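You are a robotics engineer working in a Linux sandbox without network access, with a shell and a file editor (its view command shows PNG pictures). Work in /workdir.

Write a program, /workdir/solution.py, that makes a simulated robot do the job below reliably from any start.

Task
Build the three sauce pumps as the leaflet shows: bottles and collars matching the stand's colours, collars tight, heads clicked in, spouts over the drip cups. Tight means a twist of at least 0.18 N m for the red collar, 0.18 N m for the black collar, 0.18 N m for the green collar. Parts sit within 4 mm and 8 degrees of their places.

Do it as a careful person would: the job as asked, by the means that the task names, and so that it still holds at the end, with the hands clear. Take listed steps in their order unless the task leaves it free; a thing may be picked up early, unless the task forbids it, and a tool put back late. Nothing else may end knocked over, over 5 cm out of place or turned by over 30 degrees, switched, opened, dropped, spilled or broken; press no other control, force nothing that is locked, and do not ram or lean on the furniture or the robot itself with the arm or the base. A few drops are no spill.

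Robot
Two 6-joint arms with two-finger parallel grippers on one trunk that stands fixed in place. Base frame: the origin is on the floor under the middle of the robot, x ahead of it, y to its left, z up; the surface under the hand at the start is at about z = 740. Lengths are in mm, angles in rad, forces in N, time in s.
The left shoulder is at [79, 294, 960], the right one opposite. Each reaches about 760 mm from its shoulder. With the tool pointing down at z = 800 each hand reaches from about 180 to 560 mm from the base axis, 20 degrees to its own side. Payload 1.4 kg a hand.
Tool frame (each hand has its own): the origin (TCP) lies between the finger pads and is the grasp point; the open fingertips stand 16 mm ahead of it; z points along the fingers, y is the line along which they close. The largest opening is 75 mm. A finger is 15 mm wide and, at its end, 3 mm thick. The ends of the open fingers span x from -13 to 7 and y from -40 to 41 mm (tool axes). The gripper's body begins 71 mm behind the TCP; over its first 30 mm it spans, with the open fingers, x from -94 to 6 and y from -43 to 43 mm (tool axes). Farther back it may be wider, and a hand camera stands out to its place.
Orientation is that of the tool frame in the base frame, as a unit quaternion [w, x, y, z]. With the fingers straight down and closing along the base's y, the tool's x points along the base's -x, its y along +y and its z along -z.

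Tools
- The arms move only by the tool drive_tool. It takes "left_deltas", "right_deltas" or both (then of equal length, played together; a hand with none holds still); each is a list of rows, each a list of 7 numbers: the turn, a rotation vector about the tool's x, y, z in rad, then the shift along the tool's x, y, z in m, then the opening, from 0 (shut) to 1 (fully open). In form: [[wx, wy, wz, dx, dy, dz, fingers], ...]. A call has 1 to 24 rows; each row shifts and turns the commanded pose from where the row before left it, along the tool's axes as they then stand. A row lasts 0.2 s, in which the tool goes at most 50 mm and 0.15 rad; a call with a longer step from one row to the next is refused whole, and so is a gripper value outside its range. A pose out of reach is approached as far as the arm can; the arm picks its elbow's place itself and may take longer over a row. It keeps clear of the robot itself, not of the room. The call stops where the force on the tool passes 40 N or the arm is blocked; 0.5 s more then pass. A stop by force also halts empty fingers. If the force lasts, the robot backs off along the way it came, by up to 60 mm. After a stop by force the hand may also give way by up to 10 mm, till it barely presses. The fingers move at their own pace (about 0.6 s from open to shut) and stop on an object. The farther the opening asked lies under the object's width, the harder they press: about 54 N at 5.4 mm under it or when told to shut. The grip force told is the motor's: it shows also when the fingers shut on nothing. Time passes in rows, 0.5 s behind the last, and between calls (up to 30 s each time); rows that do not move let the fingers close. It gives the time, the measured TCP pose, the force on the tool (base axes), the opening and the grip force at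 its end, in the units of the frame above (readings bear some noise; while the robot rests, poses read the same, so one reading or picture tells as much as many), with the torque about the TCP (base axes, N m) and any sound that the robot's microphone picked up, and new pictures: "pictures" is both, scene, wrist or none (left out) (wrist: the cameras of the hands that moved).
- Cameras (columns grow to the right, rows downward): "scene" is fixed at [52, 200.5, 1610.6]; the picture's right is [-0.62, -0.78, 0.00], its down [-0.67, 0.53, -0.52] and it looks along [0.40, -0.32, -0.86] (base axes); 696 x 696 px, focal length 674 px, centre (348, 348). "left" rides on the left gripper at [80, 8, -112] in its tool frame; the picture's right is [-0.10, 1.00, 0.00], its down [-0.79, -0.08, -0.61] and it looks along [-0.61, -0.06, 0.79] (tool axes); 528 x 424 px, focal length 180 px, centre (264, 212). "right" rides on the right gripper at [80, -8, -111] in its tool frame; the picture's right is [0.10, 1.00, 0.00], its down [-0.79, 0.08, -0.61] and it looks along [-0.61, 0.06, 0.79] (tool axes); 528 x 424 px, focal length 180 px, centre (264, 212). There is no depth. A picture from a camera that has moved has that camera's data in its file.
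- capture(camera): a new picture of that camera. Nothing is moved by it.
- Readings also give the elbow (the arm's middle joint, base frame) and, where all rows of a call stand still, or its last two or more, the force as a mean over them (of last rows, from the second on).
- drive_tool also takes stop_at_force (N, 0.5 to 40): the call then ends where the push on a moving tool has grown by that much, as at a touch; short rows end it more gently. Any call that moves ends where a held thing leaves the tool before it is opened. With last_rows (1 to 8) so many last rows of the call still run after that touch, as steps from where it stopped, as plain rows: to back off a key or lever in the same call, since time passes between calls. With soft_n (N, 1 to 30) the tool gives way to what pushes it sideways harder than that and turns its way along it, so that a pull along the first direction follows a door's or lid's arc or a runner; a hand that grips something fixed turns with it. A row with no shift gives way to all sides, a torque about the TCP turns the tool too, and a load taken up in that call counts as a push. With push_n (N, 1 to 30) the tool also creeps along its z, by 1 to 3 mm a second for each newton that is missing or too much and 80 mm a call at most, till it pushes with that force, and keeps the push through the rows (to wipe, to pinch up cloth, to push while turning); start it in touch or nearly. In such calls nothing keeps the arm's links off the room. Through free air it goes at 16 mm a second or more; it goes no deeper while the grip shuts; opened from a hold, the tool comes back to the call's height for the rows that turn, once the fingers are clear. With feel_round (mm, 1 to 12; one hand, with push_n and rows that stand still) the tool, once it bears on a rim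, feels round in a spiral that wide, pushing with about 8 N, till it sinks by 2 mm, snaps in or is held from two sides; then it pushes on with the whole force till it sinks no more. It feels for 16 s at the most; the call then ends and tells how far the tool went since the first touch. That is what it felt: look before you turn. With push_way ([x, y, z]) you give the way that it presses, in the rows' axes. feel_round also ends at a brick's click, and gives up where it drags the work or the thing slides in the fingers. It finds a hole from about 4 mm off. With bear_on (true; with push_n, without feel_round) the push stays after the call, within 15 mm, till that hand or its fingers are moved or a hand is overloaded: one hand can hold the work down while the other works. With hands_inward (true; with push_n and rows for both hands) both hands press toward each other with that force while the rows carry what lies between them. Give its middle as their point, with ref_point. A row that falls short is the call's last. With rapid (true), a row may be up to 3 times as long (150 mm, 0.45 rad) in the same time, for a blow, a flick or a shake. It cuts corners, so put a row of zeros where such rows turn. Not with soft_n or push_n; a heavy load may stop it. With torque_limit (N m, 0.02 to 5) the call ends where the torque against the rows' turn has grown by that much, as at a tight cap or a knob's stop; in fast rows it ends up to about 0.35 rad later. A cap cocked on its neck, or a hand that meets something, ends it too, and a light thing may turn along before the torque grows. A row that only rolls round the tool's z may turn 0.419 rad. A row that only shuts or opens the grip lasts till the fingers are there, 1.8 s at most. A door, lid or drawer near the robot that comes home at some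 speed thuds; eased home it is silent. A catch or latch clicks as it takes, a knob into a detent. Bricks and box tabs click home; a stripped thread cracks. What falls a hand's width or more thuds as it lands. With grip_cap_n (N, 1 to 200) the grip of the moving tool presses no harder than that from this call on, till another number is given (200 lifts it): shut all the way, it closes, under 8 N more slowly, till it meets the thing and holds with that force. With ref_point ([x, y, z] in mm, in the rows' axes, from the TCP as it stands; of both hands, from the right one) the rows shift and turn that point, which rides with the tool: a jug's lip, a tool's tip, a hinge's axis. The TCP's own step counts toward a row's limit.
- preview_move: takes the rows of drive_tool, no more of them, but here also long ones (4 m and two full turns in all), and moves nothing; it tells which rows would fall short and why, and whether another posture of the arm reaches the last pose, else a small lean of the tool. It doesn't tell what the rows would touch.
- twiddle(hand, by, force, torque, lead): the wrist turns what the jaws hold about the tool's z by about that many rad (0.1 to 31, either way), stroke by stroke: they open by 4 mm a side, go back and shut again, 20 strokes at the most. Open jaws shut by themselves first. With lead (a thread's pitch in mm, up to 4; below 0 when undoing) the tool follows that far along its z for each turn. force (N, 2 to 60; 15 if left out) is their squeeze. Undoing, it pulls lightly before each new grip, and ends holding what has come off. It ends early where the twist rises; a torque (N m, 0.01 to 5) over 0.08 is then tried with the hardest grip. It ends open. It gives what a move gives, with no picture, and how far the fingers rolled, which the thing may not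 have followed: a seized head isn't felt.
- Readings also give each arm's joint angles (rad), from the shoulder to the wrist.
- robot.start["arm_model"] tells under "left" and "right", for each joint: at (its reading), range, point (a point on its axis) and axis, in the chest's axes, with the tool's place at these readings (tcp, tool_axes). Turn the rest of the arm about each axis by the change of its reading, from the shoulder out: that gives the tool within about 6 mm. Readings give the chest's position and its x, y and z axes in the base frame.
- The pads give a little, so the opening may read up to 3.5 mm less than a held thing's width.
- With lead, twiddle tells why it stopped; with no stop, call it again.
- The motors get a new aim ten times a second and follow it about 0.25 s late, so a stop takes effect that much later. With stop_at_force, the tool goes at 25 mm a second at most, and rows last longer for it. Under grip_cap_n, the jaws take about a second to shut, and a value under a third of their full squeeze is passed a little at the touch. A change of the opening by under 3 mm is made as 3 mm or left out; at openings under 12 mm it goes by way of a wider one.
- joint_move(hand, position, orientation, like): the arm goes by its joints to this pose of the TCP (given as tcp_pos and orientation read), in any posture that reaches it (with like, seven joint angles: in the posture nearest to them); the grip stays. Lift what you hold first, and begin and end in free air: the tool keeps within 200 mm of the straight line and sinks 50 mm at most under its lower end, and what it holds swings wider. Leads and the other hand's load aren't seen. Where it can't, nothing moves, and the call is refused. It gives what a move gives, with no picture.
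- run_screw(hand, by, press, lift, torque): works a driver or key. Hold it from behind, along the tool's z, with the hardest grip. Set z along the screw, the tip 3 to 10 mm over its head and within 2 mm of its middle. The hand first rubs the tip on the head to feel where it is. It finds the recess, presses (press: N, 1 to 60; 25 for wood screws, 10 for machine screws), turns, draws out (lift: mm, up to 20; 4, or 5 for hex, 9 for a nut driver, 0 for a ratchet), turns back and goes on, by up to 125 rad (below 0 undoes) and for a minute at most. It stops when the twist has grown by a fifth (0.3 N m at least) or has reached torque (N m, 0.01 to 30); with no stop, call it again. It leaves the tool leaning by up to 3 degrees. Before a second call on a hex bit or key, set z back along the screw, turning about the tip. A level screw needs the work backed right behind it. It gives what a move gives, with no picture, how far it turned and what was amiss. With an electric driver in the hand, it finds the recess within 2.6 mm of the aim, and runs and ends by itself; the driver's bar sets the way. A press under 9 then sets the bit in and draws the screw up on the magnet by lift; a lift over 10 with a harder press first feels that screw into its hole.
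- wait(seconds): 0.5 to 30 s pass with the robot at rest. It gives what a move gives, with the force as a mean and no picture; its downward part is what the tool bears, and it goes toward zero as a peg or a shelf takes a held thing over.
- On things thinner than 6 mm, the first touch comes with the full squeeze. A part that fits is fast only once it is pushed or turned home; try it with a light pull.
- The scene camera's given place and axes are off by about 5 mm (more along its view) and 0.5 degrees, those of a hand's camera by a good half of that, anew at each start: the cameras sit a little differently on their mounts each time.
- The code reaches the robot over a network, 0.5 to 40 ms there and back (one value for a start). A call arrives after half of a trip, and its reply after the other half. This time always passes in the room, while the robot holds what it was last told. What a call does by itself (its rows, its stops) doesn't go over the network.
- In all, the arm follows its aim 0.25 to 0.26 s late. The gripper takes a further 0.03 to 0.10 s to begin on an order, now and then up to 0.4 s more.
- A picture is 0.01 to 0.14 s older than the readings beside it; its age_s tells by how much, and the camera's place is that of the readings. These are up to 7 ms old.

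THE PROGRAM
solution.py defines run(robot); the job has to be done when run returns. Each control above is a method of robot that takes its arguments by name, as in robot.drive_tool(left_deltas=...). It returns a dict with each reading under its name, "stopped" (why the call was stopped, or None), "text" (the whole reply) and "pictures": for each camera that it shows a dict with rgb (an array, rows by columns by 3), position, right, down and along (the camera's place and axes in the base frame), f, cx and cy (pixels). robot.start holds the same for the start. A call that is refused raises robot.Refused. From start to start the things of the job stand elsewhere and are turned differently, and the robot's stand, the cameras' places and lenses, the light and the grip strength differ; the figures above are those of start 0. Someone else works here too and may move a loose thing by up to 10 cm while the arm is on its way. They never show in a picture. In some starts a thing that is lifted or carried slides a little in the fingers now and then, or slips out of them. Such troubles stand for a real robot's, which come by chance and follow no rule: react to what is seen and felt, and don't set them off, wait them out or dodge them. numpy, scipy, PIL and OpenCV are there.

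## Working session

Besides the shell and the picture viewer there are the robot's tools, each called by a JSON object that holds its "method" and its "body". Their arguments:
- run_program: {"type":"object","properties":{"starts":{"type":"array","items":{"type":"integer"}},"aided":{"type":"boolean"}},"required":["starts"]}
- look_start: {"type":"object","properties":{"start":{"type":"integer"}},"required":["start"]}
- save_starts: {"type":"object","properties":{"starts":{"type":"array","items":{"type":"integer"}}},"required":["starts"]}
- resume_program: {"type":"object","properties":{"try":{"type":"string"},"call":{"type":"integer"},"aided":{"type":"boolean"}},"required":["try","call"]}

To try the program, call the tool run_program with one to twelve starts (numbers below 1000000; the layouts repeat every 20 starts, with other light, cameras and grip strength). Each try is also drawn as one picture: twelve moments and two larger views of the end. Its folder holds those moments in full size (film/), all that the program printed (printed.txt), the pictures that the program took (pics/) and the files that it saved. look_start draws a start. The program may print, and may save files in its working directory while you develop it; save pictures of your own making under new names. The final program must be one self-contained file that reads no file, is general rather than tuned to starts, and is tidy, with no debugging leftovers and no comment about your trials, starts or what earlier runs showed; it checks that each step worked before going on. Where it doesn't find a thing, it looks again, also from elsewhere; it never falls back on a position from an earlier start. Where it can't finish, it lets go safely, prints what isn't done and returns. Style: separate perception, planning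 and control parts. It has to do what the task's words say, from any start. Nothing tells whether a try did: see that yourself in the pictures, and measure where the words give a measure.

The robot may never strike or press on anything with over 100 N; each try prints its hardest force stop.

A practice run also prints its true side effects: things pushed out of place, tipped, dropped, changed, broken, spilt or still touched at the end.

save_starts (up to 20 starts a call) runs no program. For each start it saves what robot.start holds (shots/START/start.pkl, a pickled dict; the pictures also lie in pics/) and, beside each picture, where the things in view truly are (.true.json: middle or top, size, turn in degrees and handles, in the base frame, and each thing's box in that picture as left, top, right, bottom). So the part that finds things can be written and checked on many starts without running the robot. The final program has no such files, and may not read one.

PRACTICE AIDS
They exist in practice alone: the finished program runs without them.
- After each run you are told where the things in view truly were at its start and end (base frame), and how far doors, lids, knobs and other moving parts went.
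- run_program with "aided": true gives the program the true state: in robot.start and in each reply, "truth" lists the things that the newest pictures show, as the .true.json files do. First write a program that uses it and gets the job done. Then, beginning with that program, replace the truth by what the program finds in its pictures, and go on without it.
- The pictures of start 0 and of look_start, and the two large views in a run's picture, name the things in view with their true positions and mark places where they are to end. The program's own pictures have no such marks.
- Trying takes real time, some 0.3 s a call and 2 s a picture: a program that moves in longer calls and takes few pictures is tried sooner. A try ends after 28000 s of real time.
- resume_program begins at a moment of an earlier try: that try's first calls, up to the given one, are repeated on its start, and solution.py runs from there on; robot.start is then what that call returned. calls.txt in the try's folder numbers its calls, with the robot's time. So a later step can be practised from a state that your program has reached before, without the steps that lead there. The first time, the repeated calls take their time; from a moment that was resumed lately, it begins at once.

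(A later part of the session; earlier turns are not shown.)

```bash
cd /workdir && cat src/e_world.py src/f_detect.py
```

```text
from d_vision import *

# ======================================================================================================================
# Perception: what is known of the room, and where the hands' cameras are in it
# ======================================================================================================================


class World:
    def __init__(self, base_pose):
        self.base_pose = base_pose
        self.arms = [ArmState(name, base_pose) for name in ("left", "right")]
        self.parts, self.obstacles, self.views = [], [], []
        self.scene_pose = None

    def bodies(self, without=()):
        """All that rests in the room."""
        held = [arm.held for arm in self.arms]
        return FIXTURE + self.obstacles + [p for p in self.parts if p not in held and p not in without]

    def other(self, arm):
        return self.arms[1 - self.arms.index(arm)]


def fit_mount(arm, pictures, openings):
    """Finds where the hand's camera sits from the outlines of the fingers."""
    views = [View(picture, arm.mount) for picture in pictures]

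    def measure(pose, about):
        pairs = []
        for view, opening in zip(views, openings):
            view.pose, bodies = pose, GRIPPER.bodies(np.eye(4), opening)[:3]
            edges = Edges(view, bodies[:2], bodies)
            pairs.append((edges, -edges.jacobian(about)))
        return pairs

    return fit_pose(arm.mount, np.zeros(3), spread(0.1 * DEG, 1.5), measure, (5, 3, 2, 1, 0.7))


def hand_view(world, arm, picture, unsure=()):
    """A hand camera's picture with its true pose, found from what rests in it; the arm's calibration learns from it."""
    tool_in_camera = inverse(arm.mount)
    guess, pivot = arm.tool @ arm.mount, tool_in_camera[:3, 3]
    view = View(picture, guess, GRIPPER.bodies(tool_in_camera, arm.opening)[:3], world.other(arm).bodies())
    scene, doubt = world.bodies(), arm.model.doubt(arm.q)
    if arm.held:
        view.riders.append(Body(arm.held.shape, tool_in_camera @ arm.in_hand))
    blur = view.focal * (np.sqrt(doubt.diagonal()[:3].max()) + np.sqrt(doubt.diagonal()[3:].max()) / 300)
    marks = FIXTURE if len(Edges(view, FIXTURE, scene)) > 350 else world.bodies(unsure)
    fit = fit_camera(view, marks, scene, doubt, (2.5, 1.2, 0.7), pivot) if blur < 3.5 else Fit(guess, None)
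    if fit.support < 0.45:
        first, view.pose = fit, guess
        search_camera(view, 4 * doubt, pivot)
        fit = max(first, fit_camera(view, marks, scene, doubt, (6, 3, 1.5, 1, 0.7), pivot), key=lambda f: f.support)
    view.located = fit.support > 0.33 and fit.count > 25
    view.pose, view.fit = fit.pose if view.located else guess, fit
    if view.located:
        arm.saw_tool_at(view.pose @ tool_in_camera, fit.information / 4 + np.linalg.inv(spread(0.1, 100)))
    return view


def scene_view(world, picture):
    """The fixed camera's picture; its pose is refined whenever the board shows better than before."""
    first = world.scene_pose is None
    view = View(picture, world.base_pose @ picture_pose(picture) if first else world.scene_pose.pose)
    view.others = [body for arm in world.arms for body in arm.bodies()]
    fit = fit_camera(view, FIXTURE, world.bodies(), *((spread(0.03, 15), (8, 4, 2, 1, 0.7)) if first else
                                                      (spread(0.01, 5), (2, 1, 0.7))))
    if first or fit.count * fit.support > world.scene_pose.count * world.scene_pose.support:
        world.scene_pose = fit
    view.pose, view.fit, view.located = world.scene_pose.pose, fit, world.scene_pose.support > 0.3
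    return view
from e_world import *

# ======================================================================================================================
# Perception: finding the loose things
# ======================================================================================================================


STAR = np.array([way for way in itertools.product((-1, 0, 1), repeat=3) if any(way)], float)


def ramp(value, low, high):
    return np.clip((value - low) / (high - low), 0, 1)


def blurred(image, sigma):
    return cv2.GaussianBlur(np.asarray(image, np.float32), (0, 0), sigma)


def find_leaflet(views):
    """The leaflet as a body, from the step in brightness along its outline; None if it does not show."""
    t = np.linspace(-0.92, 0.92, 12)
    u, v = np.r_[t, t, -1 + 0 * t, 1 + 0 * t], np.r_[0 * t, 1 + 0 * t, 0.5 + t / 2, 0.5 + t / 2]
    outward = np.repeat([[0, -1], [0, 1], [-1, 0], [1, 0]], len(t), 0) / (LEAFLET_HALF, LEAFLET_LENGTH)
    pairs = np.vstack([leaflet_face(*(np.c_[u, v] + way * outward).T) for way in (-8, 8)])
    paper = []
    for view in views:
        level = cv2.morphologyEx(np.log(view.balanced().min(-1) + 10), cv2.MORPH_CLOSE, np.ones((5, 5)))
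        paper.append(np.where(view.covered(view.robot + FIXTURE, 3), np.nan, blurred(level, 1)).astype(np.float32))

    def score(places):
        points, total = apply(upright(np.c_[places[:, :2], np.full(len(places), TABLE_Z)], places[:, 2]), pairs), 0
        for view, level in zip(views, paper):
            pixels, depth = view.project(points)
            inner, outer = np.split(np.where(view.inside(pixels, depth), sample(level, pixels), np.nan), 2, 1)
            total = total + np.nansum(np.clip(inner - outer, -0.05, 0.15), 1)
        return total

    grid = np.stack(np.meshgrid(np.arange(140.0, 320, 8), np.arange(-330.0, 331, 8), np.arange(-0.5, 0.51, 0.04)), -1)
    grid = grid.reshape(-1, 3)
    best = grid[np.concatenate([score(part) for part in np.array_split(grid, 8)]).argmax()]
    leaflet = Body(leaflet_shape(), upright((best[0], best[1], TABLE_Z), best[2]))
    fit = fit_body(views, leaflet, FIXTURE, np.diag(np.r_[3e-4, 3e-4, 0.03, 8, 8, 0.1] ** 2), (5, 3, 1.5, 1))
    return Body(leaflet.shape, fit.pose) if fit.support > 0.4 and fit.count > 40 else None


def render(view, bodies, step=2):
    """Depth and material of these bodies and the table, at every step-th pixel."""
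    rows, columns = np.mgrid[:view.size[1] // step, :view.size[0] // step]
    rays = view.rays(np.c_[columns.ravel(), rows.ravel()] * step + (step - 1) / 2)
    covered = view.covered(bodies, 1)[::step, ::step][:rows.shape[0], :rows.shape[1]].ravel()
    depth, material = np.full(len(rays), np.inf), np.zeros(len(rays), int)
    depth[covered], material[covered], _ = first_hits(bodies, view.eye, rays[covered])
    return depth.reshape(rows.shape), material.reshape(rows.shape)


def local_level(image, weight, sigma):
    """The smooth level of an image among the weighted pixels; small things that stand out are left out of it."""
    small, weight = (cv2.resize(a.astype(np.float32), None, fx=0.25, fy=0.25, interpolation=cv2.INTER_AREA)
                     for a in (image * weight, weight))
    small, trust = small / np.maximum(weight, 1e-6), weight
    for tolerance in (0.12, 0.06, 0.04):
        level = blurred(small * trust, sigma / 4) / np.maximum(blurred(trust, sigma / 4), 1e-6)
        trust = weight / (1 + ((small - level) / tolerance) ** 4)
    return cv2.resize(level, image.shape[::-1], interpolation=cv2.INTER_LINEAR)


class Evidence:
    """For each material and each pixel of a view: whether a part of it shows there (-1 to 1), and how much that says."""

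    def __init__(self, view, bodies):
        self.view = view
        depth, behind = render(view, bodies)
        self.depth, self.behind = (cv2.resize(a, tuple(view.size), interpolation=cv2.INTER_NEAREST)
                                   for a in (np.minimum(depth, 1e4).astype(np.float32), behind.astype(np.uint8)))
        self.free = ~view.covered(view.robot, 3)
        self.on_table = self.depth > 9e3
        red, green, blue = cv2.split(np.log(blurred(view.balanced(), 0.7) + 6))
        self.warm, self.yellow, light = red - green, green - blue, (red + green + blue) / 3
        board = (self.behind == BROWN) & self.free & (np.abs(self.warm - 0.3) < 0.15)
        self.light = light - (np.percentile(light[board], 70) if board.sum() > 300 else 4.6)
        self.neutral = 1 - ramp(np.hypot(self.warm, self.yellow), 0.14, 0.26)

    def near(self, mask, pixels):
        return cv2.dilate(mask.astype(np.uint8), np.ones((2 * pixels + 1,) * 2, np.uint8)) > 0

    def _coloured(self, material):
        if material == YELLOW:
            return ramp(self.yellow, 0.45, 0.7) * (1 - ramp(self.warm, 0.45, 0.6)) * ramp(self.warm, -0.1, 0.05)
        return ramp(self.warm, 0.5, 0.75) if material == RED else ramp(-self.warm, 0.15, 0.35)

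    def _black(self):
        share = (1 - ramp(np.hypot(self.warm, self.yellow) + 0.12 * self.light, 0.12, 0.24)) * ramp(-self.light, -0.1, 0.3)
        return share, np.where((self.behind == GREY) & ~self.on_table & (share > 0.3), 0.1, 1)

    def _white(self):
        table = self.on_table & self.free & (self.neutral > 0.5) & (self.light > -0.1)
        tint = self.warm + self.yellow
        stands_out = self.light - local_level(self.light, table, 14) + tint - local_level(tint, table, 20)
        on_board = self.neutral * ramp(self.light, -0.25, 0.1)
        share = np.where(self.on_table, self.neutral * (0.3 * ramp(np.abs(stands_out), 0.03, 0.1) +
                                                        0.7 * ramp(stands_out, 0.03, 0.12)), on_board)
        unclear = self.near(self.on_table, 1) & self.near(~self.on_table, 1) | (self.behind == GREY) & ~self.on_table
        return share, np.where(unclear & (self.neutral > 0.5), 0, np.where(self.on_table, 0.6, 1))

    def _coil(self):
        level = self.view.balanced().mean(-1)
        speckle = blurred(np.abs(level - cv2.medianBlur(level, 5)), 1.0)
        plain = self.free & ((self.behind == BROWN) | self.on_table)
        speckle = speckle / max(np.median(speckle[plain]), 0.25)
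        borders = cv2.morphologyEx(self.behind, cv2.MORPH_GRADIENT, np.ones((5, 5), np.uint8)) > 0
        greyer = 1 - ramp(self.warm + self.yellow, 0.25, 0.5)
        share = np.where(self.on_table, 1, greyer) * ramp(speckle, 1.4, 3.2)
        return share, np.where((borders | ~plain) & (share > 0.3), 0.03, 1)

    def votes(self, material):
        """Weighted vote, weight and depth of what is known, as the channels of one image."""
        if material in (RED, GREEN, YELLOW):
            share, weight = self._coloured(material), 1.0
        else:
            share, weight = {BLACK: self._black, WHITE: self._white, COIL: self._coil}[material]()
        unclear = self.near(self.behind == material, 1) | self.near((self.behind == PAPER) | (self.behind == UNKNOWN), 3)
        weight = weight * self.free * np.where(unclear, share < 0.3, 1)
        weight = weight * (1 - 0.7 * sum(self._coloured(m) for m in (RED, GREEN, YELLOW) if m != material).clip(0, 1))
        return cv2.merge([np.asarray(a, np.float32) for a in ((2 * share - 1) * weight, weight, self.depth)])


def vote(evidence, images, points):
    """How much the views agree that a table of points lies within parts, from -1 to 1."""
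    total = np.zeros(points.shape[:-1] + (2,), np.float32)
    for seen, image in zip(evidence, images):
        view = seen.view
        local = cv2.transform(points, inverse(view.pose)[:3].astype(np.float32))
        depth = np.maximum(local[..., 2], 1)
        pixels = local[..., :2] * (np.float32(view.focal) / depth)[..., None] + view.centre.astype(np.float32)
        found = cv2.remap(image, pixels, None, cv2.INTER_NEAREST)
        sharpness = (depth > 15) * (depth < found[..., 2] + 3) / (1 + (depth / np.float32(1.6 * view.focal)) ** 2)
        total += found[..., :2] * sharpness[..., None]
    return total[..., 0] / (total[..., 1] + 0.35)


class Cloud:
    """The votes of some views for one material, on a grid over a part of the room."""

    def __init__(self, evidence, material, low, high, step):
        self.low, self.step = np.asarray(low, float), step
        self.points = np.stack(np.meshgrid(*[np.arange(a, b, step, dtype=np.float32) for a, b in zip(low, high)],
                                           indexing="ij"), -1)
        table = self.points.reshape(len(self.points), -1, 3)
        self.values = vote(evidence, [seen.votes(material) for seen in evidence], table).reshape(self.points.shape[:3])

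    def at(self, points):
        places = np.moveaxis((points - self.low) / self.step, -1, 0)
        return ndimage.map_coordinates(self.values, places, order=1, cval=-1.0)

    def clear(self, body, margin):
        """Takes the votes out of and around a body."""
        corners = (apply(body.pose, body.shape.corners) - self.low) / self.step
        block = tuple(slice(max(int(a) - 3, 0), max(int(b) + 4, 0)) for a, b in zip(corners.min(0), corners.max(0)))
        values = self.values[block]
        distance = body.distance(self.points[block].reshape(-1, 3), margin + 1).reshape(values.shape)
        values[distance < margin] = np.minimum(values[distance < margin], 0)
        values[distance < -1.5] = -1

    def peaks(self, size, count):
        smooth = ndimage.gaussian_filter(self.values, 0.45 * size / self.step, mode="constant", cval=-1)
        found = np.nonzero((smooth == ndimage.maximum_filter(smooth, 5)) & (smooth > 0.02))
        return self.points[found][np.argsort(-smooth[found])[:count]].astype(float)

    def likeness(self, kind, poses):
        """How well a part at each pose fills the votes, stands out from them, and could lie still."""
        filled = self.at(apply(poses, kind.core)).mean(-1) - np.maximum(self.at(apply(poses, kind.halo)), 0).mean(-1)
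        resting = np.exp(40 * (kind.nearest_rest(poses)[..., 2] - 1))
        resting = resting * np.where(poses[..., 2, 2] > 0.9, 2 if kind.stands else 1, 1)
        return filled + 0.08 * resting - 0.02 * np.clip(np.abs(kind.hover(poses)) - 1, 0, 8)

    def matches(self, kind, peak, random):
        """The few poses about a peak at which a part of this kind is most likely, with their likeness."""
        turns = Rotation.random(400 if kind.turns == 0 else 1500, random).as_matrix()
        poses = frame(turns, peak - turns @ kind.anchor)
        poses = np.concatenate([poses, shift(-kind.hover(poses)[:, None] * EZ) @ poses])
        poses, found = poses[np.argsort(-self.likeness(kind, poses))[:200]], []
        while len(poses) and len(found) < 4:
            pose = poses[0]
            unlike = poses[:, :3, 2] @ pose[:3, 2] < 0.7
            poses = poses[unlike | (poses[:, :3, 0] @ pose[:3, 0] < 0.7) & (kind.turns == 1)]
            for scale in 0.75 ** np.arange(9):
                steps = np.vstack([np.zeros(6), random.normal(size=(50, 6))]) * scale * np.repeat([0.22, 5], 3)
                trials = pose @ shift(kind.anchor) @ frame(rot(steps[:, :3]), steps[:, 3:]) @ shift(-kind.anchor)
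                likeness = self.likeness(kind, trials)
                pose = trials[likeness.argmax()]
            found.append((likeness.max(), kind, pose))
        return found


def find_heaps(world, views, low, high):
    """Bodies about what is coloured and too big to be a part, such as a cloth."""
    scene, heaps = world.bodies(), []
    evidence = [Evidence(view, scene) for view in views]
    clouds = [Cloud(evidence, material, low, high, 8.0) for material in (RED, GREEN, YELLOW)]
    labels, count = ndimage.label(ndimage.binary_opening(np.max([cloud.values for cloud in clouds], 0) > 0.3))
    for points in (clouds[0].points[labels == k + 1] for k in range(count)):
        if len(points) > 800:
            shape, cells = Shape(UNKNOWN), np.floor(points[:, :2] / 64)
            for cell in np.unique(cells, axis=0):
                inside = points[(cells == cell).all(1)]
                inside = np.vstack([inside, inside * (1, 1, 0) + TABLE_Z * EZ])
                outer = inside[np.unique((inside @ unit(STAR).T).argmax(0))]
                shape.hull(*[outer + 5 * way for way in np.vstack([np.eye(3), -np.eye(3)])])
            heaps.append(Body(shape.finish(), np.eye(4)))
    return heaps


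def best_views(views, body, count):
    """The views that show the most of a body."""
    def worth(view):
        pixels, depth = view.project(body.middle)
        shown = view.inside(pixels, depth, -30) and len(Edges(view, [body], FIXTURE + [body]))
        return shown * view.focal / (abs(depth) + 100)

    worths = np.array([worth(view) for view in views])
    return [views[k] for k in np.argsort(-worths)[:count] if worths[k] > 0]


def laid_to_rest(kind, pose):
    """The nearest pose at which the part lies still on the ground, or stands plumb in a holder."""
    pose = turned(pose, rot_between(kind.nearest_rest(pose), EZ), apply(pose, kind.anchor))
    hover = kind.hover(pose)
    return shift(-hover * EZ) @ pose if hover < 4 else pose


def fit_part(views, part, scene, turn, way, widths):
    """The best fit near the part's pose; one at rest is preferred to a free one that is hardly better."""
    free = fit_body(views, part, scene, spread(turn, way), widths)
    resting = laid_to_rest(part.kind, free.pose)
    if gap_between(resting, free.pose)[1] > 2.5 * turn:
        return free
    level = fit_body(views, Body(part.shape, resting), scene, np.diag(np.r_[0.004, 0.004, turn, way, way, 0.4] ** 2),
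                     widths[-3:])
    level.support += 0.03
    return max(free, level, key=lambda fit: fit.support)


def find_parts(world, views, wanted, low, high):
    """Adds to the world those of the wanted kinds, all of one material, that the views show."""
    scene, random = world.bodies(), np.random.default_rng(0)
    cloud = Cloud([Evidence(view, scene) for view in views], wanted[0].material, low, high, 4.0)
    for body in scene:
        cloud.clear(body, 0)
    wanted, found = list(wanted), []
    groups = [[option for kind in dict.fromkeys(wanted) for option in cloud.matches(kind, peak, random)]
              for peak in cloud.peaks(wanted[0].thickness, 4 + 2 * len(wanted))]
    while wanted and groups:
        groups = [sorted(((cloud.likeness(kind, pose), kind, pose) for _, kind, pose in group if kind in wanted),
                         key=lambda option: -option[0]) for group in groups]
        groups = sorted(filter(None, groups), key=lambda group: group[0][0])
        if not groups or groups[-1][0][0] < -0.1:
            break
        rivals = groups.pop()
        rivals = [option[1:] for option in rivals[:4] if option[0] > rivals[0][0] - 0.25]
        if rivals[0][0].turns != 1:
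            kind, pose = rivals[0]
            rivals.append((kind, turned(pose, rot(np.pi * pose[:3, 0]), apply(pose, kind.shape.centre))))
        near, judged = best_views(views, Part(*rivals[0]), 7), []
        for kind, pose in rivals:
            fit = fit_part(near, Part(kind, pose), scene, 0.2, 4, (3, 1.5, 1, 0.7))
            judged.append((2 * fit.support + cloud.likeness(kind, fit.pose), fit, kind))
        merit, fit, kind = max(judged, key=lambda entry: entry[0])
        part = Part(kind, fit.pose)
        part.debug = (merit, fit.support, fit.count, sorted(round(j[0], 2) for j in judged))
        if merit > 0.95 and fit.support > 0.3:
            found.append(part)
            wanted.remove(kind)
            scene.append(part)
            cloud.clear(part, 6)
        else:
            world.rejected.append(part)
    world.parts += found
    return found
```

```bash
cd /workdir && cat src/g_paths.py src/h_grasps.py
```

```text
from f_detect import *

# ======================================================================================================================
# Planning: clearances, paths and places to look from
# ======================================================================================================================


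def clearances(points, bodies, reach):
    """The distance from each point to the table or the nearest body, cut off at reach."""
    flat = points.reshape(-1, 3)
    out = np.minimum(flat[:, 2] - TABLE_Z, reach)
    low, high = flat.min(0) - reach, flat.max(0) + reach
    for body in bodies:
        corners = apply(body.pose, body.shape.corners)
        a, b = corners.min(0), corners.max(0)
        if (a < high).all() and (b > low).all():
            near = np.flatnonzero(flat[:, 2] < b[2] + reach)
            near = near[((flat[near, :2] > a[:2] - reach) & (flat[near, :2] < b[:2] + reach)).all(-1)]
            if len(near):
                out[near] = np.minimum(out[near], body.distance(flat[near], reach))
    return out.reshape(points.shape[:-1])


def tool_pose(position, azimuth, pitch, roll=0.0):
    """Fingers down, then tipped outward by pitch toward the azimuth and rolled about themselves."""
    return frame(rot_about(EZ, azimuth) @ rot_about(EY, np.pi - np.asarray(pitch)) @ rot_about(EZ, roll), position)


class Space:
    """The room as one arm, with what it holds, has to keep clear of it."""

    def __init__(self, world, arm, without=()):
        self.arm = arm
        self.bodies = world.bodies(without) + world.other(arm).bodies()
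        self.points = GRIPPER.points(arm.opening)
        if arm.held:
            self.points = np.vstack([self.points, apply(arm.in_hand, arm.held.skin)])

    def link_clearance(self, q, reach):
        joints = self.arm.model.links(q)
        spots = [(1, 2, t, LINK_RADII[1]) for t in (0.3, 0.55, 0.8)] + [(2, 3, 0, 42), (2, 3, 1, 35), (3, 4, 1, 42)]
        centres = np.stack([joints[:, a] + t * (joints[:, b] - joints[:, a]) for a, b, t, _ in spots], 1)
        return (clearances(centres, self.bodies, reach + LINK_RADII[1]) - [spot[3] for spot in spots]).min(1)

    def clearance(self, q, reach):
        hand = clearances(apply(self.arm.model.tool(q), self.points), self.bodies, reach).min(1)
        return np.minimum(hand, self.link_clearance(q, reach))


def joint_way(a, b):
    """About how far the hand's outer parts travel between two postures."""
    return norm((b - a) * (480, 420, 380, 230, 170, 110))


def plan_path(space, goal, margin=18.0):
    """Postures from the arm's present one to the goal, with free straight ways between them; None without any."""
    model, ends = space.arm.model, np.array([space.arm.q, goal])
    tools, end_room = model.tool(ends), space.clearance(ends, margin)
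    moved = [shift(h * EZ) @ tools for h in (30, 70, 130)] + [tools @ shift(-d * EZ) for d in (40, 100)]
    lifted, room = model.solve(np.concatenate(moved))
    folded = np.concatenate([ends + (0, a, b, c, 0, 0) for a, b, c in (
        (-0.12, 0, 0), (-0.3, 0, 0.15), (-0.6, 0.3, 0.2), (-0.9, 0.6, 0.2), (-0.2, -0.3, 0.3))])
    nodes = np.vstack([ends, lifted[room > 0.02], np.clip(folded, JOINT_LOW + 0.08, JOINT_HIGH - 0.08)])

    def needed(q):
        away = joint_way(q[:, None], ends)
        return np.minimum(margin, (end_room - 1.5 + 0.12 * away).min(1)) - 1e-6

    def free(a, b):
        q = np.linspace(a, b, int(joint_way(a, b) / 14) + 2)
        return all((space.clearance(part, margin) >= needed(part)).all() for part in (q[1::4], q))

    cost, checked = joint_way(nodes[:, None], nodes) + 40, {}
    while True:
        distance, previous = dijkstra(np.where(np.isfinite(cost), cost, 0), indices=0, return_predecessors=True)
        if not np.isfinite(distance[1]):
            return None
        route = [1]
        while route[0] != 0:
            route.insert(0, previous[route[0]])
        for a, b in zip(route, route[1:]):
            if (a, b) not in checked:
                checked[a, b] = free(nodes[a], nodes[b])
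            if not checked[a, b]:
                cost[a, b] = cost[b, a] = np.inf
                break
        else:
            return nodes[route]


def sight_quality(view, points, poses, mask):
    """From 0 to 1: how well a camera at each of the poses would show each point; mask is where its own hand stands."""
    pixels, depth = view.project(points, poses)
    column, row = np.moveaxis(np.clip(pixels, 0, view.size - 1).astype(int), -1, 0)
    off_axis = norm(pixels - view.centre) / view.focal
    return view.inside(pixels, depth, 14) * ~mask[row, column] / (1 + (depth * (1 + 0.25 * off_axis) / 300) ** 3)


def plan_look(world, arm, sample_view, points, earlier, heights, random):
    """Postures, the best first, from which the hand's camera shows these points well and from new sides.

    earlier lists the eye and the quality at each point of the views that there are already.
    """
    count, space = 1500, Space(world, arm)
    low, high = points.min(0)[:2] - (230, 170), points.max(0)[:2] + (40, 170)
    position = np.c_[random.uniform(low, high, (count, 2)), random.uniform(*heights, count)]
    azimuth = heading(position - arm.root) + random.uniform(-0.8, 0.8, count)
    tools = tool_pose(position, azimuth, random.uniform(-0.3, 0.9, count), random.uniform(-2.2, 2.2, count))
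    q, room = arm.model.solve(tools)
    usable = (room > 0.1) & (norm((position - arm.root)[:, :2]) > 260)
    q, cameras = q[usable], tools[usable] @ arm.mount
    if not len(q):
        return
    quality = sight_quality(sample_view, points, cameras, sample_view.covered(sample_view.robot, 8))
    directions = unit(cameras[:, None, :3, 3] - points)
    worth = quality / (1 + sum(seen for _, seen in earlier) ** 2 / 4)
    for eye, seen in earlier:
        worth = worth * (1 - np.minimum(1, 1.5 * seen) * np.exp(12 * (np.sum(directions * unit(eye - points), -1) - 1)))
    effort = 1 + joint_way(q, arm.q) / 2500
    best = np.argsort(-worth.sum(1) / effort)[:60]
    best = best[space.clearance(q[best], 30) >= 25][:20]
    gain = np.array([worth[k] @ in_sight(space.bodies, cameras[k, :3, 3], points) for k in best])
    for k in np.argsort(-gain / effort[best]):
        yield q[best[k]], gain[k]


def in_sight(bodies, eye, points, depth=25.0):
    """Whether nothing stands between the eye and each point, the last bit of the way aside."""
    return first_hits(bodies, eye, points - eye)[0] > 1 - depth / norm(points - eye)
from g_paths import *

# ======================================================================================================================
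# Planning: how a part is taken, and by way of which resting places it gets to its goal
# ======================================================================================================================

PAD_X, FINGER_ROOM, WAY_IN = -1.0, 6.0, 42.0
REGRASP_COST, NO_WAY = 4.0, 1e3


@dataclass
class Grips:
    """A table of grips: the tool's pose in the part's frame, the width between the pads, and what speaks against it."""
    tools: np.ndarray
    widths: np.ndarray
    costs: np.ndarray
    sites: np.ndarray


def grip_sites(kind):
    """Places to pinch: the point, the closing directions, the width there and a cost."""
    def around(axis, count, span):
        return list(rot_about(axis, np.arange(count) * span / count) @ (EY if axis is not EY else EX))

    if kind.name == "drip cup":
        return [(on_axis(CUP_HEIGHT - 1), [EY], 2 * CUP_RADIUS, 0)]
    if kind.name == "bottle":
        return [(on_axis(z), [EY], 2 * BOTTLE_HALF, cost) for z, cost in ((68, 0), (54, 0.2), (36, 0.4))] + [
            (on_axis(BOTTLE_HEIGHT - 7), around(EZ, 6, np.pi / 2), 2 * NECK_RADIUS, 0.8)]
    if kind.name == "tube":
        return [(on_axis(z), [EY], 2 * TUBE_RADIUS, cost) for z, cost in ((106, 0), (111, 0.1), (115, 0.5), (80, 0.3))
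                ] + [(on_axis(z), [EY], 8, cost) for z, cost in ((48, 1.0), (30, 1.5), (12, 2.0))]
    if kind.name == "collar":
        return [(on_axis(z), [EY], 2 * COLLAR_RADIUS, cost) for z, cost in ((9, 0), (12, 0.6))]
    if kind.name == "spring":
        return [(on_axis(z), [EY], 2 * SPRING_RADIUS, cost) for z, cost in ((28, 0), (22, 0.1), (32, 0.5))]
    knob, spout = on_axis((STEM_HEIGHT + HEAD_HEIGHT) / 2), SPOUT_BEND - SPOUT_ROOT
    return ([(knob + z * EZ, around(EZ, 24, 2 * np.pi), 2 * KNOB_RADIUS, cost) for z, cost in ((1, 0), (-5, 0.6))] +
            [(knob + 10.5 * way, [EZ, -EZ], HEAD_HEIGHT - STEM_HEIGHT, 1.2) for way in (EY, -EY, -EX)] +
            [(SPOUT_ROOT + t * spout, around(unit(spout), 16, 2 * np.pi), 2 * SPOUT_RADIUS, cost)
             for t, cost in ((0.37, 0.6), (0.62, 1.4))] +
            [(on_axis(16), around(EZ, 12, 2 * np.pi), 2 * STEM_RADIUS, 1.0)])


def make_grips(kind):
    rows = []
    for site, closings, width, cost in grip_sites(kind):
        for closing, (depth, extra) in itertools.product(closings, ((3, 0), (7, 0.1), (10.5, 0.4), (12.5, 1.2))):
            start = -EZ if abs(closing[2]) < 0.9 else EY
            axes = rot_about(closing, np.arange(24 if kind.turns == 1 else 36) * (15 if kind.turns == 1 else 10) * DEG)
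            axes = axes @ axes_from(start - closing * (start @ closing), closing)
            tools = frame(axes, site - axes @ (PAD_X, 0, depth))
            hand = apply(tools, np.vstack([GRIPPER.points(width + 0.5), GRIPPER.finger_points(width + 5)]))
            free = kind.shape.distance(hand.reshape(-1, 3), 1).reshape(hand.shape[:2]).min(1) > -0.3
            rows += [(tool, width, cost + extra, site) for tool in tools[free]]
    return Grips(*map(np.array, zip(*rows)))


GRIP_TABLES = {}


def grips_of(kind):
    if kind.name not in GRIP_TABLES:
        GRIP_TABLES[kind.name] = make_grips(kind)
    return GRIP_TABLES[kind.name]


def symmetries(kind):
    """The motions in a part's own frame that leave it looking the same."""
    count = kind.turns or 30
    turns = upright(np.zeros(3), np.arange(count) * 2 * np.pi / count)
    flip = frame(rot(np.pi * EX), on_axis(SPRING_HEIGHT))
    return np.concatenate([turns, turns @ flip]) if kind is SPRING else turns


@dataclass(eq=False)
class Berth:
    """A pose at which a part lies or may be let go; the straight way down to it is lift long."""
    pose: np.ndarray
    lift: float = 25.0
    cost: float = 0.0
    final: bool = False


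@dataclass
class Hold:
    """One way to take a part from a berth or to leave it there."""
    arm: ArmState
    berth: Berth
    tool: np.ndarray
    part_pose: np.ndarray
    width: float
    site: np.ndarray
    hand_way: np.ndarray = None
    part_way: np.ndarray = None
    opening: float = 0.0


def posture_cost(arm, tools):
    q, room = arm.model.solve(tools)
    return np.where(room > 0.03, 1.5 * (1 - ramp(room, 0.03, 0.3)) ** 2, NO_WAY), q


def crowding(clearance):
    return np.where(clearance > 0.6, 1.5 * (1 - ramp(clearance, 0.6, 5)) ** 2, NO_WAY)


class Table:
    """What each grip costs one arm at one berth, for each of the part's symmetries."""

    def __init__(self, router, arm, berth, grips):
        self.router, self.arm, self.berth, self.grips = router, arm, berth, grips
        self.part_poses = berth.pose @ router.symmetries
        self.costs = np.full((len(grips.tools), len(self.part_poses)), NO_WAY)
        grip, turn = np.nonzero(router.above_ground(berth, grips, self.part_poses))
        tools = self.part_poses[turn] @ grips.tools[grip]
        if len(tools):
            here, _ = posture_cost(arm, tools)
            above, _ = posture_cost(arm, shift(berth.lift * EZ) @ tools)
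            slant = 1 + tools[:, 2, 2]
            self.costs[grip, turn] = here + 0.5 * above + berth.cost + 1.2 * slant + 0.8 * np.maximum(-tools[:, 2, 0], 0)
        self.checked, self.holds = np.zeros(self.costs.shape, bool), {}

    def best(self):
        return self.costs.min(1)

    def hold(self, grip):
        turn = self.costs[grip].argmin()
        return self.holds.get((grip, turn))

    def examine(self, grip, rank):
        """Brings the room into the cost of this grip and of its rivals; rank is each grip's cost elsewhere."""
        turn = self.costs[grip].argmin()
        if self.checked[grip, turn]:
            pose = self.part_poses[turn]
            hold = Hold(self.arm, self.berth, pose @ self.grips.tools[grip], pose, self.grips.widths[grip],
                        apply(pose, self.grips.sites[grip]))
            self.costs[grip, turn] += self.router.find_ways(hold)
            self.holds[grip, turn] = hold
            return
        total = np.where(self.checked, np.inf, self.costs + rank[:, None])
        total[grip, turn] = -1
        batch = np.argsort(total, axis=None)[:150]
        grips, turns = np.unravel_index(batch[total.ravel()[batch] < NO_WAY], total.shape)
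        tools = self.part_poses[turns] @ self.grips.tools[grips]
        self.costs[grips, turns] += crowding(self.router.hand_clearance(tools, self.grips.widths[grips] + 5))
        self.checked[grips, turns] = True


def hand_points(tools, openings):
    """Points on the hand at tool poses, each with its own opening."""
    side = np.zeros((len(GRIPPER.points(0)), 3))
    side[:2 * len(GRIPPER.finger_skin), 1] = np.repeat([0.5, -0.5], len(GRIPPER.finger_skin))
    local = GRIPPER.points(0) + np.reshape(openings, (-1, 1, 1)) * side
    return local @ np.swapaxes(tools[:, :3, :3], 1, 2) + tools[:, None, :3, 3]


class Router:
    """Plans the grips and resting places by which one part gets to one of its goals."""

    def __init__(self, world, part, goals, random, ignoring=()):
        self.world, self.part, self.kind, self.goals, self.random = world, part, part.kind, goals, random
        self.grips, self.symmetries = grips_of(part.kind), symmetries(part.kind)
        self.bodies = world.bodies([part, *ignoring])
        self.loose = [b for b in self.bodies if isinstance(b, Part) and b.station is None]
        self.firm = [b for b in self.bodies if b not in self.loose]
        self.tables, self.ground_cache, self.stops = {}, {}, []

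    def above_ground(self, berth, grips, part_poses):
        """Which grips keep the hand's outermost points above the part's own lowest level."""
        floor = TABLE_Z if berth.final or berth not in self.stops else float(ground(berth.pose[:3, 3]))
        key = (id(grips), *np.round(berth.pose[2, :3], 3), round(berth.pose[2, 3] - floor, 1))
        if key not in self.ground_cache:
            up = np.einsum("sj,gjk->gsk", part_poses[:, 2], grips.tools)
            lowest = (up[..., :3] @ GRIPPER.extremes.T).min(-1) + up[..., 3]
            tips = up[..., 3] + up[..., 2] * FINGERTIP - np.abs(up[..., 1]) * (grips.widths[:, None] / 2 + 5)
            self.ground_cache[key] = np.minimum(lowest, tips) > floor + 0.5
        return self.ground_cache[key]

    def hand_clearance(self, tools, openings, bodies=None):
        points = hand_points(tools, openings)
        bulk = np.where(np.arange(points.shape[1]) < 2 * len(GRIPPER.finger_skin), 0, 3.0)
        return (clearances(points, self.bodies if bodies is None else bodies, 9) - bulk).min(1)

    def find_ways(self, hold):
        """Fills in how the open hand and the held part come and go; gives what that adds to the cost."""
        back, own = -hold.tool[:3, 2], Body(self.kind.shape, hold.part_pose)
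        space, steps = Space(self.world, hold.arm, [self.part]), np.array([0, 0.1, 0.25, 0.45, 0.7, 1])[:, None]
        space.bodies = self.bodies

        def along(way, shares):
            tools = shift(shares * way) @ hold.tool
            posture, q = posture_cost(hold.arm, tools)
            return tools, posture.max() + crowding(space.link_clearance(q[[0, -1]], 15).min() - 6)

        options = []
        for way, room in itertools.product(WAY_IN * unit([back, back + EZ, EZ]), (FINGER_ROOM, 3)):
            opening = min(hold.width + 2 * room, MAX_OPENING)
            tools, cost = along(way, steps)
            if cost < NO_WAY:
                cost += 0.5 * crowding(self.hand_clearance(tools, opening).min()) + 0.1 * (FINGER_ROOM - room)
                cost += crowding(own.distance(hand_points(tools, opening).reshape(-1, 3), 9).min() + 1.5)
                options.append((cost, way, opening))
        hand_cost, hold.hand_way, hold.opening = min(options, key=lambda option: option[0], default=(NO_WAY, None, 0))
        if hand_cost >= NO_WAY:
            return NO_WAY
        options, skin = [], apply(hold.part_pose, self.kind.skin)
        for extra, way in self.part_ways(hold):
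            shares = np.linspace(0, 1, int(norm(way) / 7) + 2)[:, None]
            tools, cost = along(way, shares)
            if cost < NO_WAY and self.hand_clearance(tools, hold.width).min() > 0.3:
                if not hold.berth.final:
                    swept = skin + (shares * way)[:, None]
                    firm, loose = (clearances(swept, bodies, 8).min(1) for bodies in (self.firm, self.loose))
                    cost += NO_WAY * (firm.min() < min(firm[0], 0) - 1.5 or firm[-1] < 4)
                    cost += 0.4 * np.clip(min(loose[0], 0) - 1 - loose.min(), 0, 6)
                options.append((cost + extra, way))
                if cost < 0.5:
                    break
        part_cost, hold.part_way = min(options, key=lambda option: option[0], default=(NO_WAY, None))
        return 0.3 * (hand_cost + part_cost) if part_cost < NO_WAY else NO_WAY

    def part_ways(self, hold):
        yield 0, hold.berth.lift * EZ
        if not hold.berth.final and hold.berth not in self.stops:
            sideways = circle_points(np.zeros(3), EZ, 1, 10)[0]
            yield 1, 45 * unit(EZ - hold.tool[:3, 2])
            for length, rise in ((45, 30), (70, 22), (110, 22)):
                for way in sideways[np.argsort(sideways[:, 0])]:
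                    yield 1.5 + length / 50, length * way + rise * EZ

    def table(self, arm, berth, grips):
        if (arm, berth, id(grips)) not in self.tables:
            self.tables[arm, berth, id(grips)] = Table(self, arm, berth, grips)
        return self.tables[arm, berth, id(grips)]

    def add_stops(self, count):
        """Free places on the board at which the part may be put down for another grip."""
        rests = [up for up in self.kind.rests if up[2] > -0.9 or self.kind.turns == 1]
        rests = [up for up in rests if up[2] < 0.9 or self.kind.name not in ("tube", "head")]
        rests = [up for up in rests if up[2] > 0.9 or self.kind.name not in ("collar", "spring")]
        if self.kind.name == "bottle" and self.part.pose[2, 2] > 0.7:
            rests = rests[:1]
        spots = np.c_[self.random.uniform((-135, -335), (125, 335), (1500, 2)), np.zeros(1500)]
        spots = spots[ground(spots) == 0]
        turns = rot_about(EZ, self.random.uniform(0, 2 * np.pi, len(spots))) @ np.array(
            [rot_between(up, EZ) if up[2] > -0.9 else rot(np.pi * EX) for up in rests])[np.arange(len(spots)) % len(rests)]
        poses = frame(turns, spots - turns @ self.kind.shape.centre)
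        corners = apply(poses, self.kind.corners)
        poses = shift(-corners[..., 2].min(1)[:, None] * EZ) @ poses
        poses = poses[(np.abs(corners[..., :2]) < BOARD_HALF - 8).all((1, 2))]
        outline = apply(poses, self.kind.skin[::4]) + 30 * EZ * 0
        room = np.minimum.reduce([body.distance(outline.reshape(-1, 3), 40) for body in self.bodies[1:]])
        room = room.reshape(len(poses), -1).min(1)
        for k in np.argsort(-room * self.random.uniform(0.6, 1, len(room)))[:count]:
            if room[k] > 8:
                self.stops.append(Berth(poses[k], cost=0.02 * (40 - room[k]) + 1.5 * (poses[k][2, 2] < -0.9)))

    def _cheapest(self, grips, arms, first):
        """The cheapest chain of (table, grip, each grip's cost elsewhere) as far as the tables know, and its cost."""
        def lowest(entries):
            costs = np.array([cost for cost, _ in entries])
            return costs.min(0), [entries[k][1] for k in costs.argmin(0)]

        def onward(arm, table_of, stop_costs):
            entries = [(table_of(goal).best(), (goal, None)) for goal in self.goals]
            entries += [(table_of(stop).best() + cost, (stop, rest)) for stop, (cost, rest) in stop_costs.items()]
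            return lowest(entries)

        def leaving(berth, ahead):
            options = []
            for arm, (cost, links) in ahead.items():
                rank = cost + self.grips.costs
                total = self.table(arm, berth, self.grips).best() + rank
                options.append((total.min(), arm, total.argmin(), rank, links[total.argmin()]))
            return min(options, key=lambda option: option[0])

        def chain(berth, option):
            _, arm, grip, rank, link = option
            taken = self.table(arm, berth, self.grips)
            return [(taken, grip, rank)] + arrival(arm, self.grips, grip, link, taken.best() + self.grips.costs)

        def arrival(arm, table, grip, link, rank):
            berth, rest = link
            return [(self.table(arm, berth, table), grip, rank)] + (chain(berth, rest) if rest else [])

        stop_costs = {}
        for _ in range(3 if self.stops else 1):
            ahead = {arm: onward(arm, lambda b: self.table(arm, b, self.grips), stop_costs) for arm in self.world.arms}
            earlier, stop_costs = stop_costs, {}
            for stop in self.stops:
                option = leaving(stop, ahead)
                stop_costs[stop] = (option[0] + REGRASP_COST, option)
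        if first:
            option = leaving(first, {arm: ahead[arm] for arm in arms})
            return option[0], chain(first, option)
        cost, links = onward(arms[0], lambda b: self.table(arms[0], b, grips), earlier)
        return cost[0], arrival(arms[0], grips, 0, links[0], np.zeros(1))

    def _search(self, grips, arms, first, limit):
        for _ in range(limit):
            cost, chain = self._cheapest(grips, arms, first)
            if cost >= NO_WAY:
                break
            open_links = [link for link in chain if link[0].hold(link[1]) is None]
            if not open_links:
                return cost, [table.hold(grip) for table, grip, _ in chain]
            for table, grip, rank in open_links:
                before = table.costs[grip].min()
                table.examine(grip, rank)
                if table.costs[grip].min() > before + 1:
                    break
        return NO_WAY, []

    def _plan(self, grips, arms, first):
        best = self._search(grips, arms, first, 150)
        if best[0] > REGRASP_COST + 3:
            self.add_stops(60)
            best = min(best, self._search(grips, arms, first, 400), key=lambda result: result[0])
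        return best

    def plan_taking(self):
        """The cost and the holds, taking and leaving by turns, from where the part lies."""
        return self._plan(self.grips, self.world.arms, Berth(self.part.pose, lift_of(self.part)))

    def plan_leaving(self, arm, site):
        """The same for a part that the arm holds already."""
        held = Grips(inverse(arm.in_hand)[None], np.array([arm.opening + 1]), np.zeros(1), site[None])
        return self._plan(held, [arm], None)


def lift_of(part):
    """How far the part has to go straight up to be free."""
    x, y = part.pose[:2, 3]
    if part.kind is TUBE and part.pose[2, 2] > 0.9 and abs(x - RACK_X) < 20 and abs(y - HOLDER_YS[1]) < 80:
        return RACK_TOP + 12 - part.pose[2, 3]
    return 45.0
```

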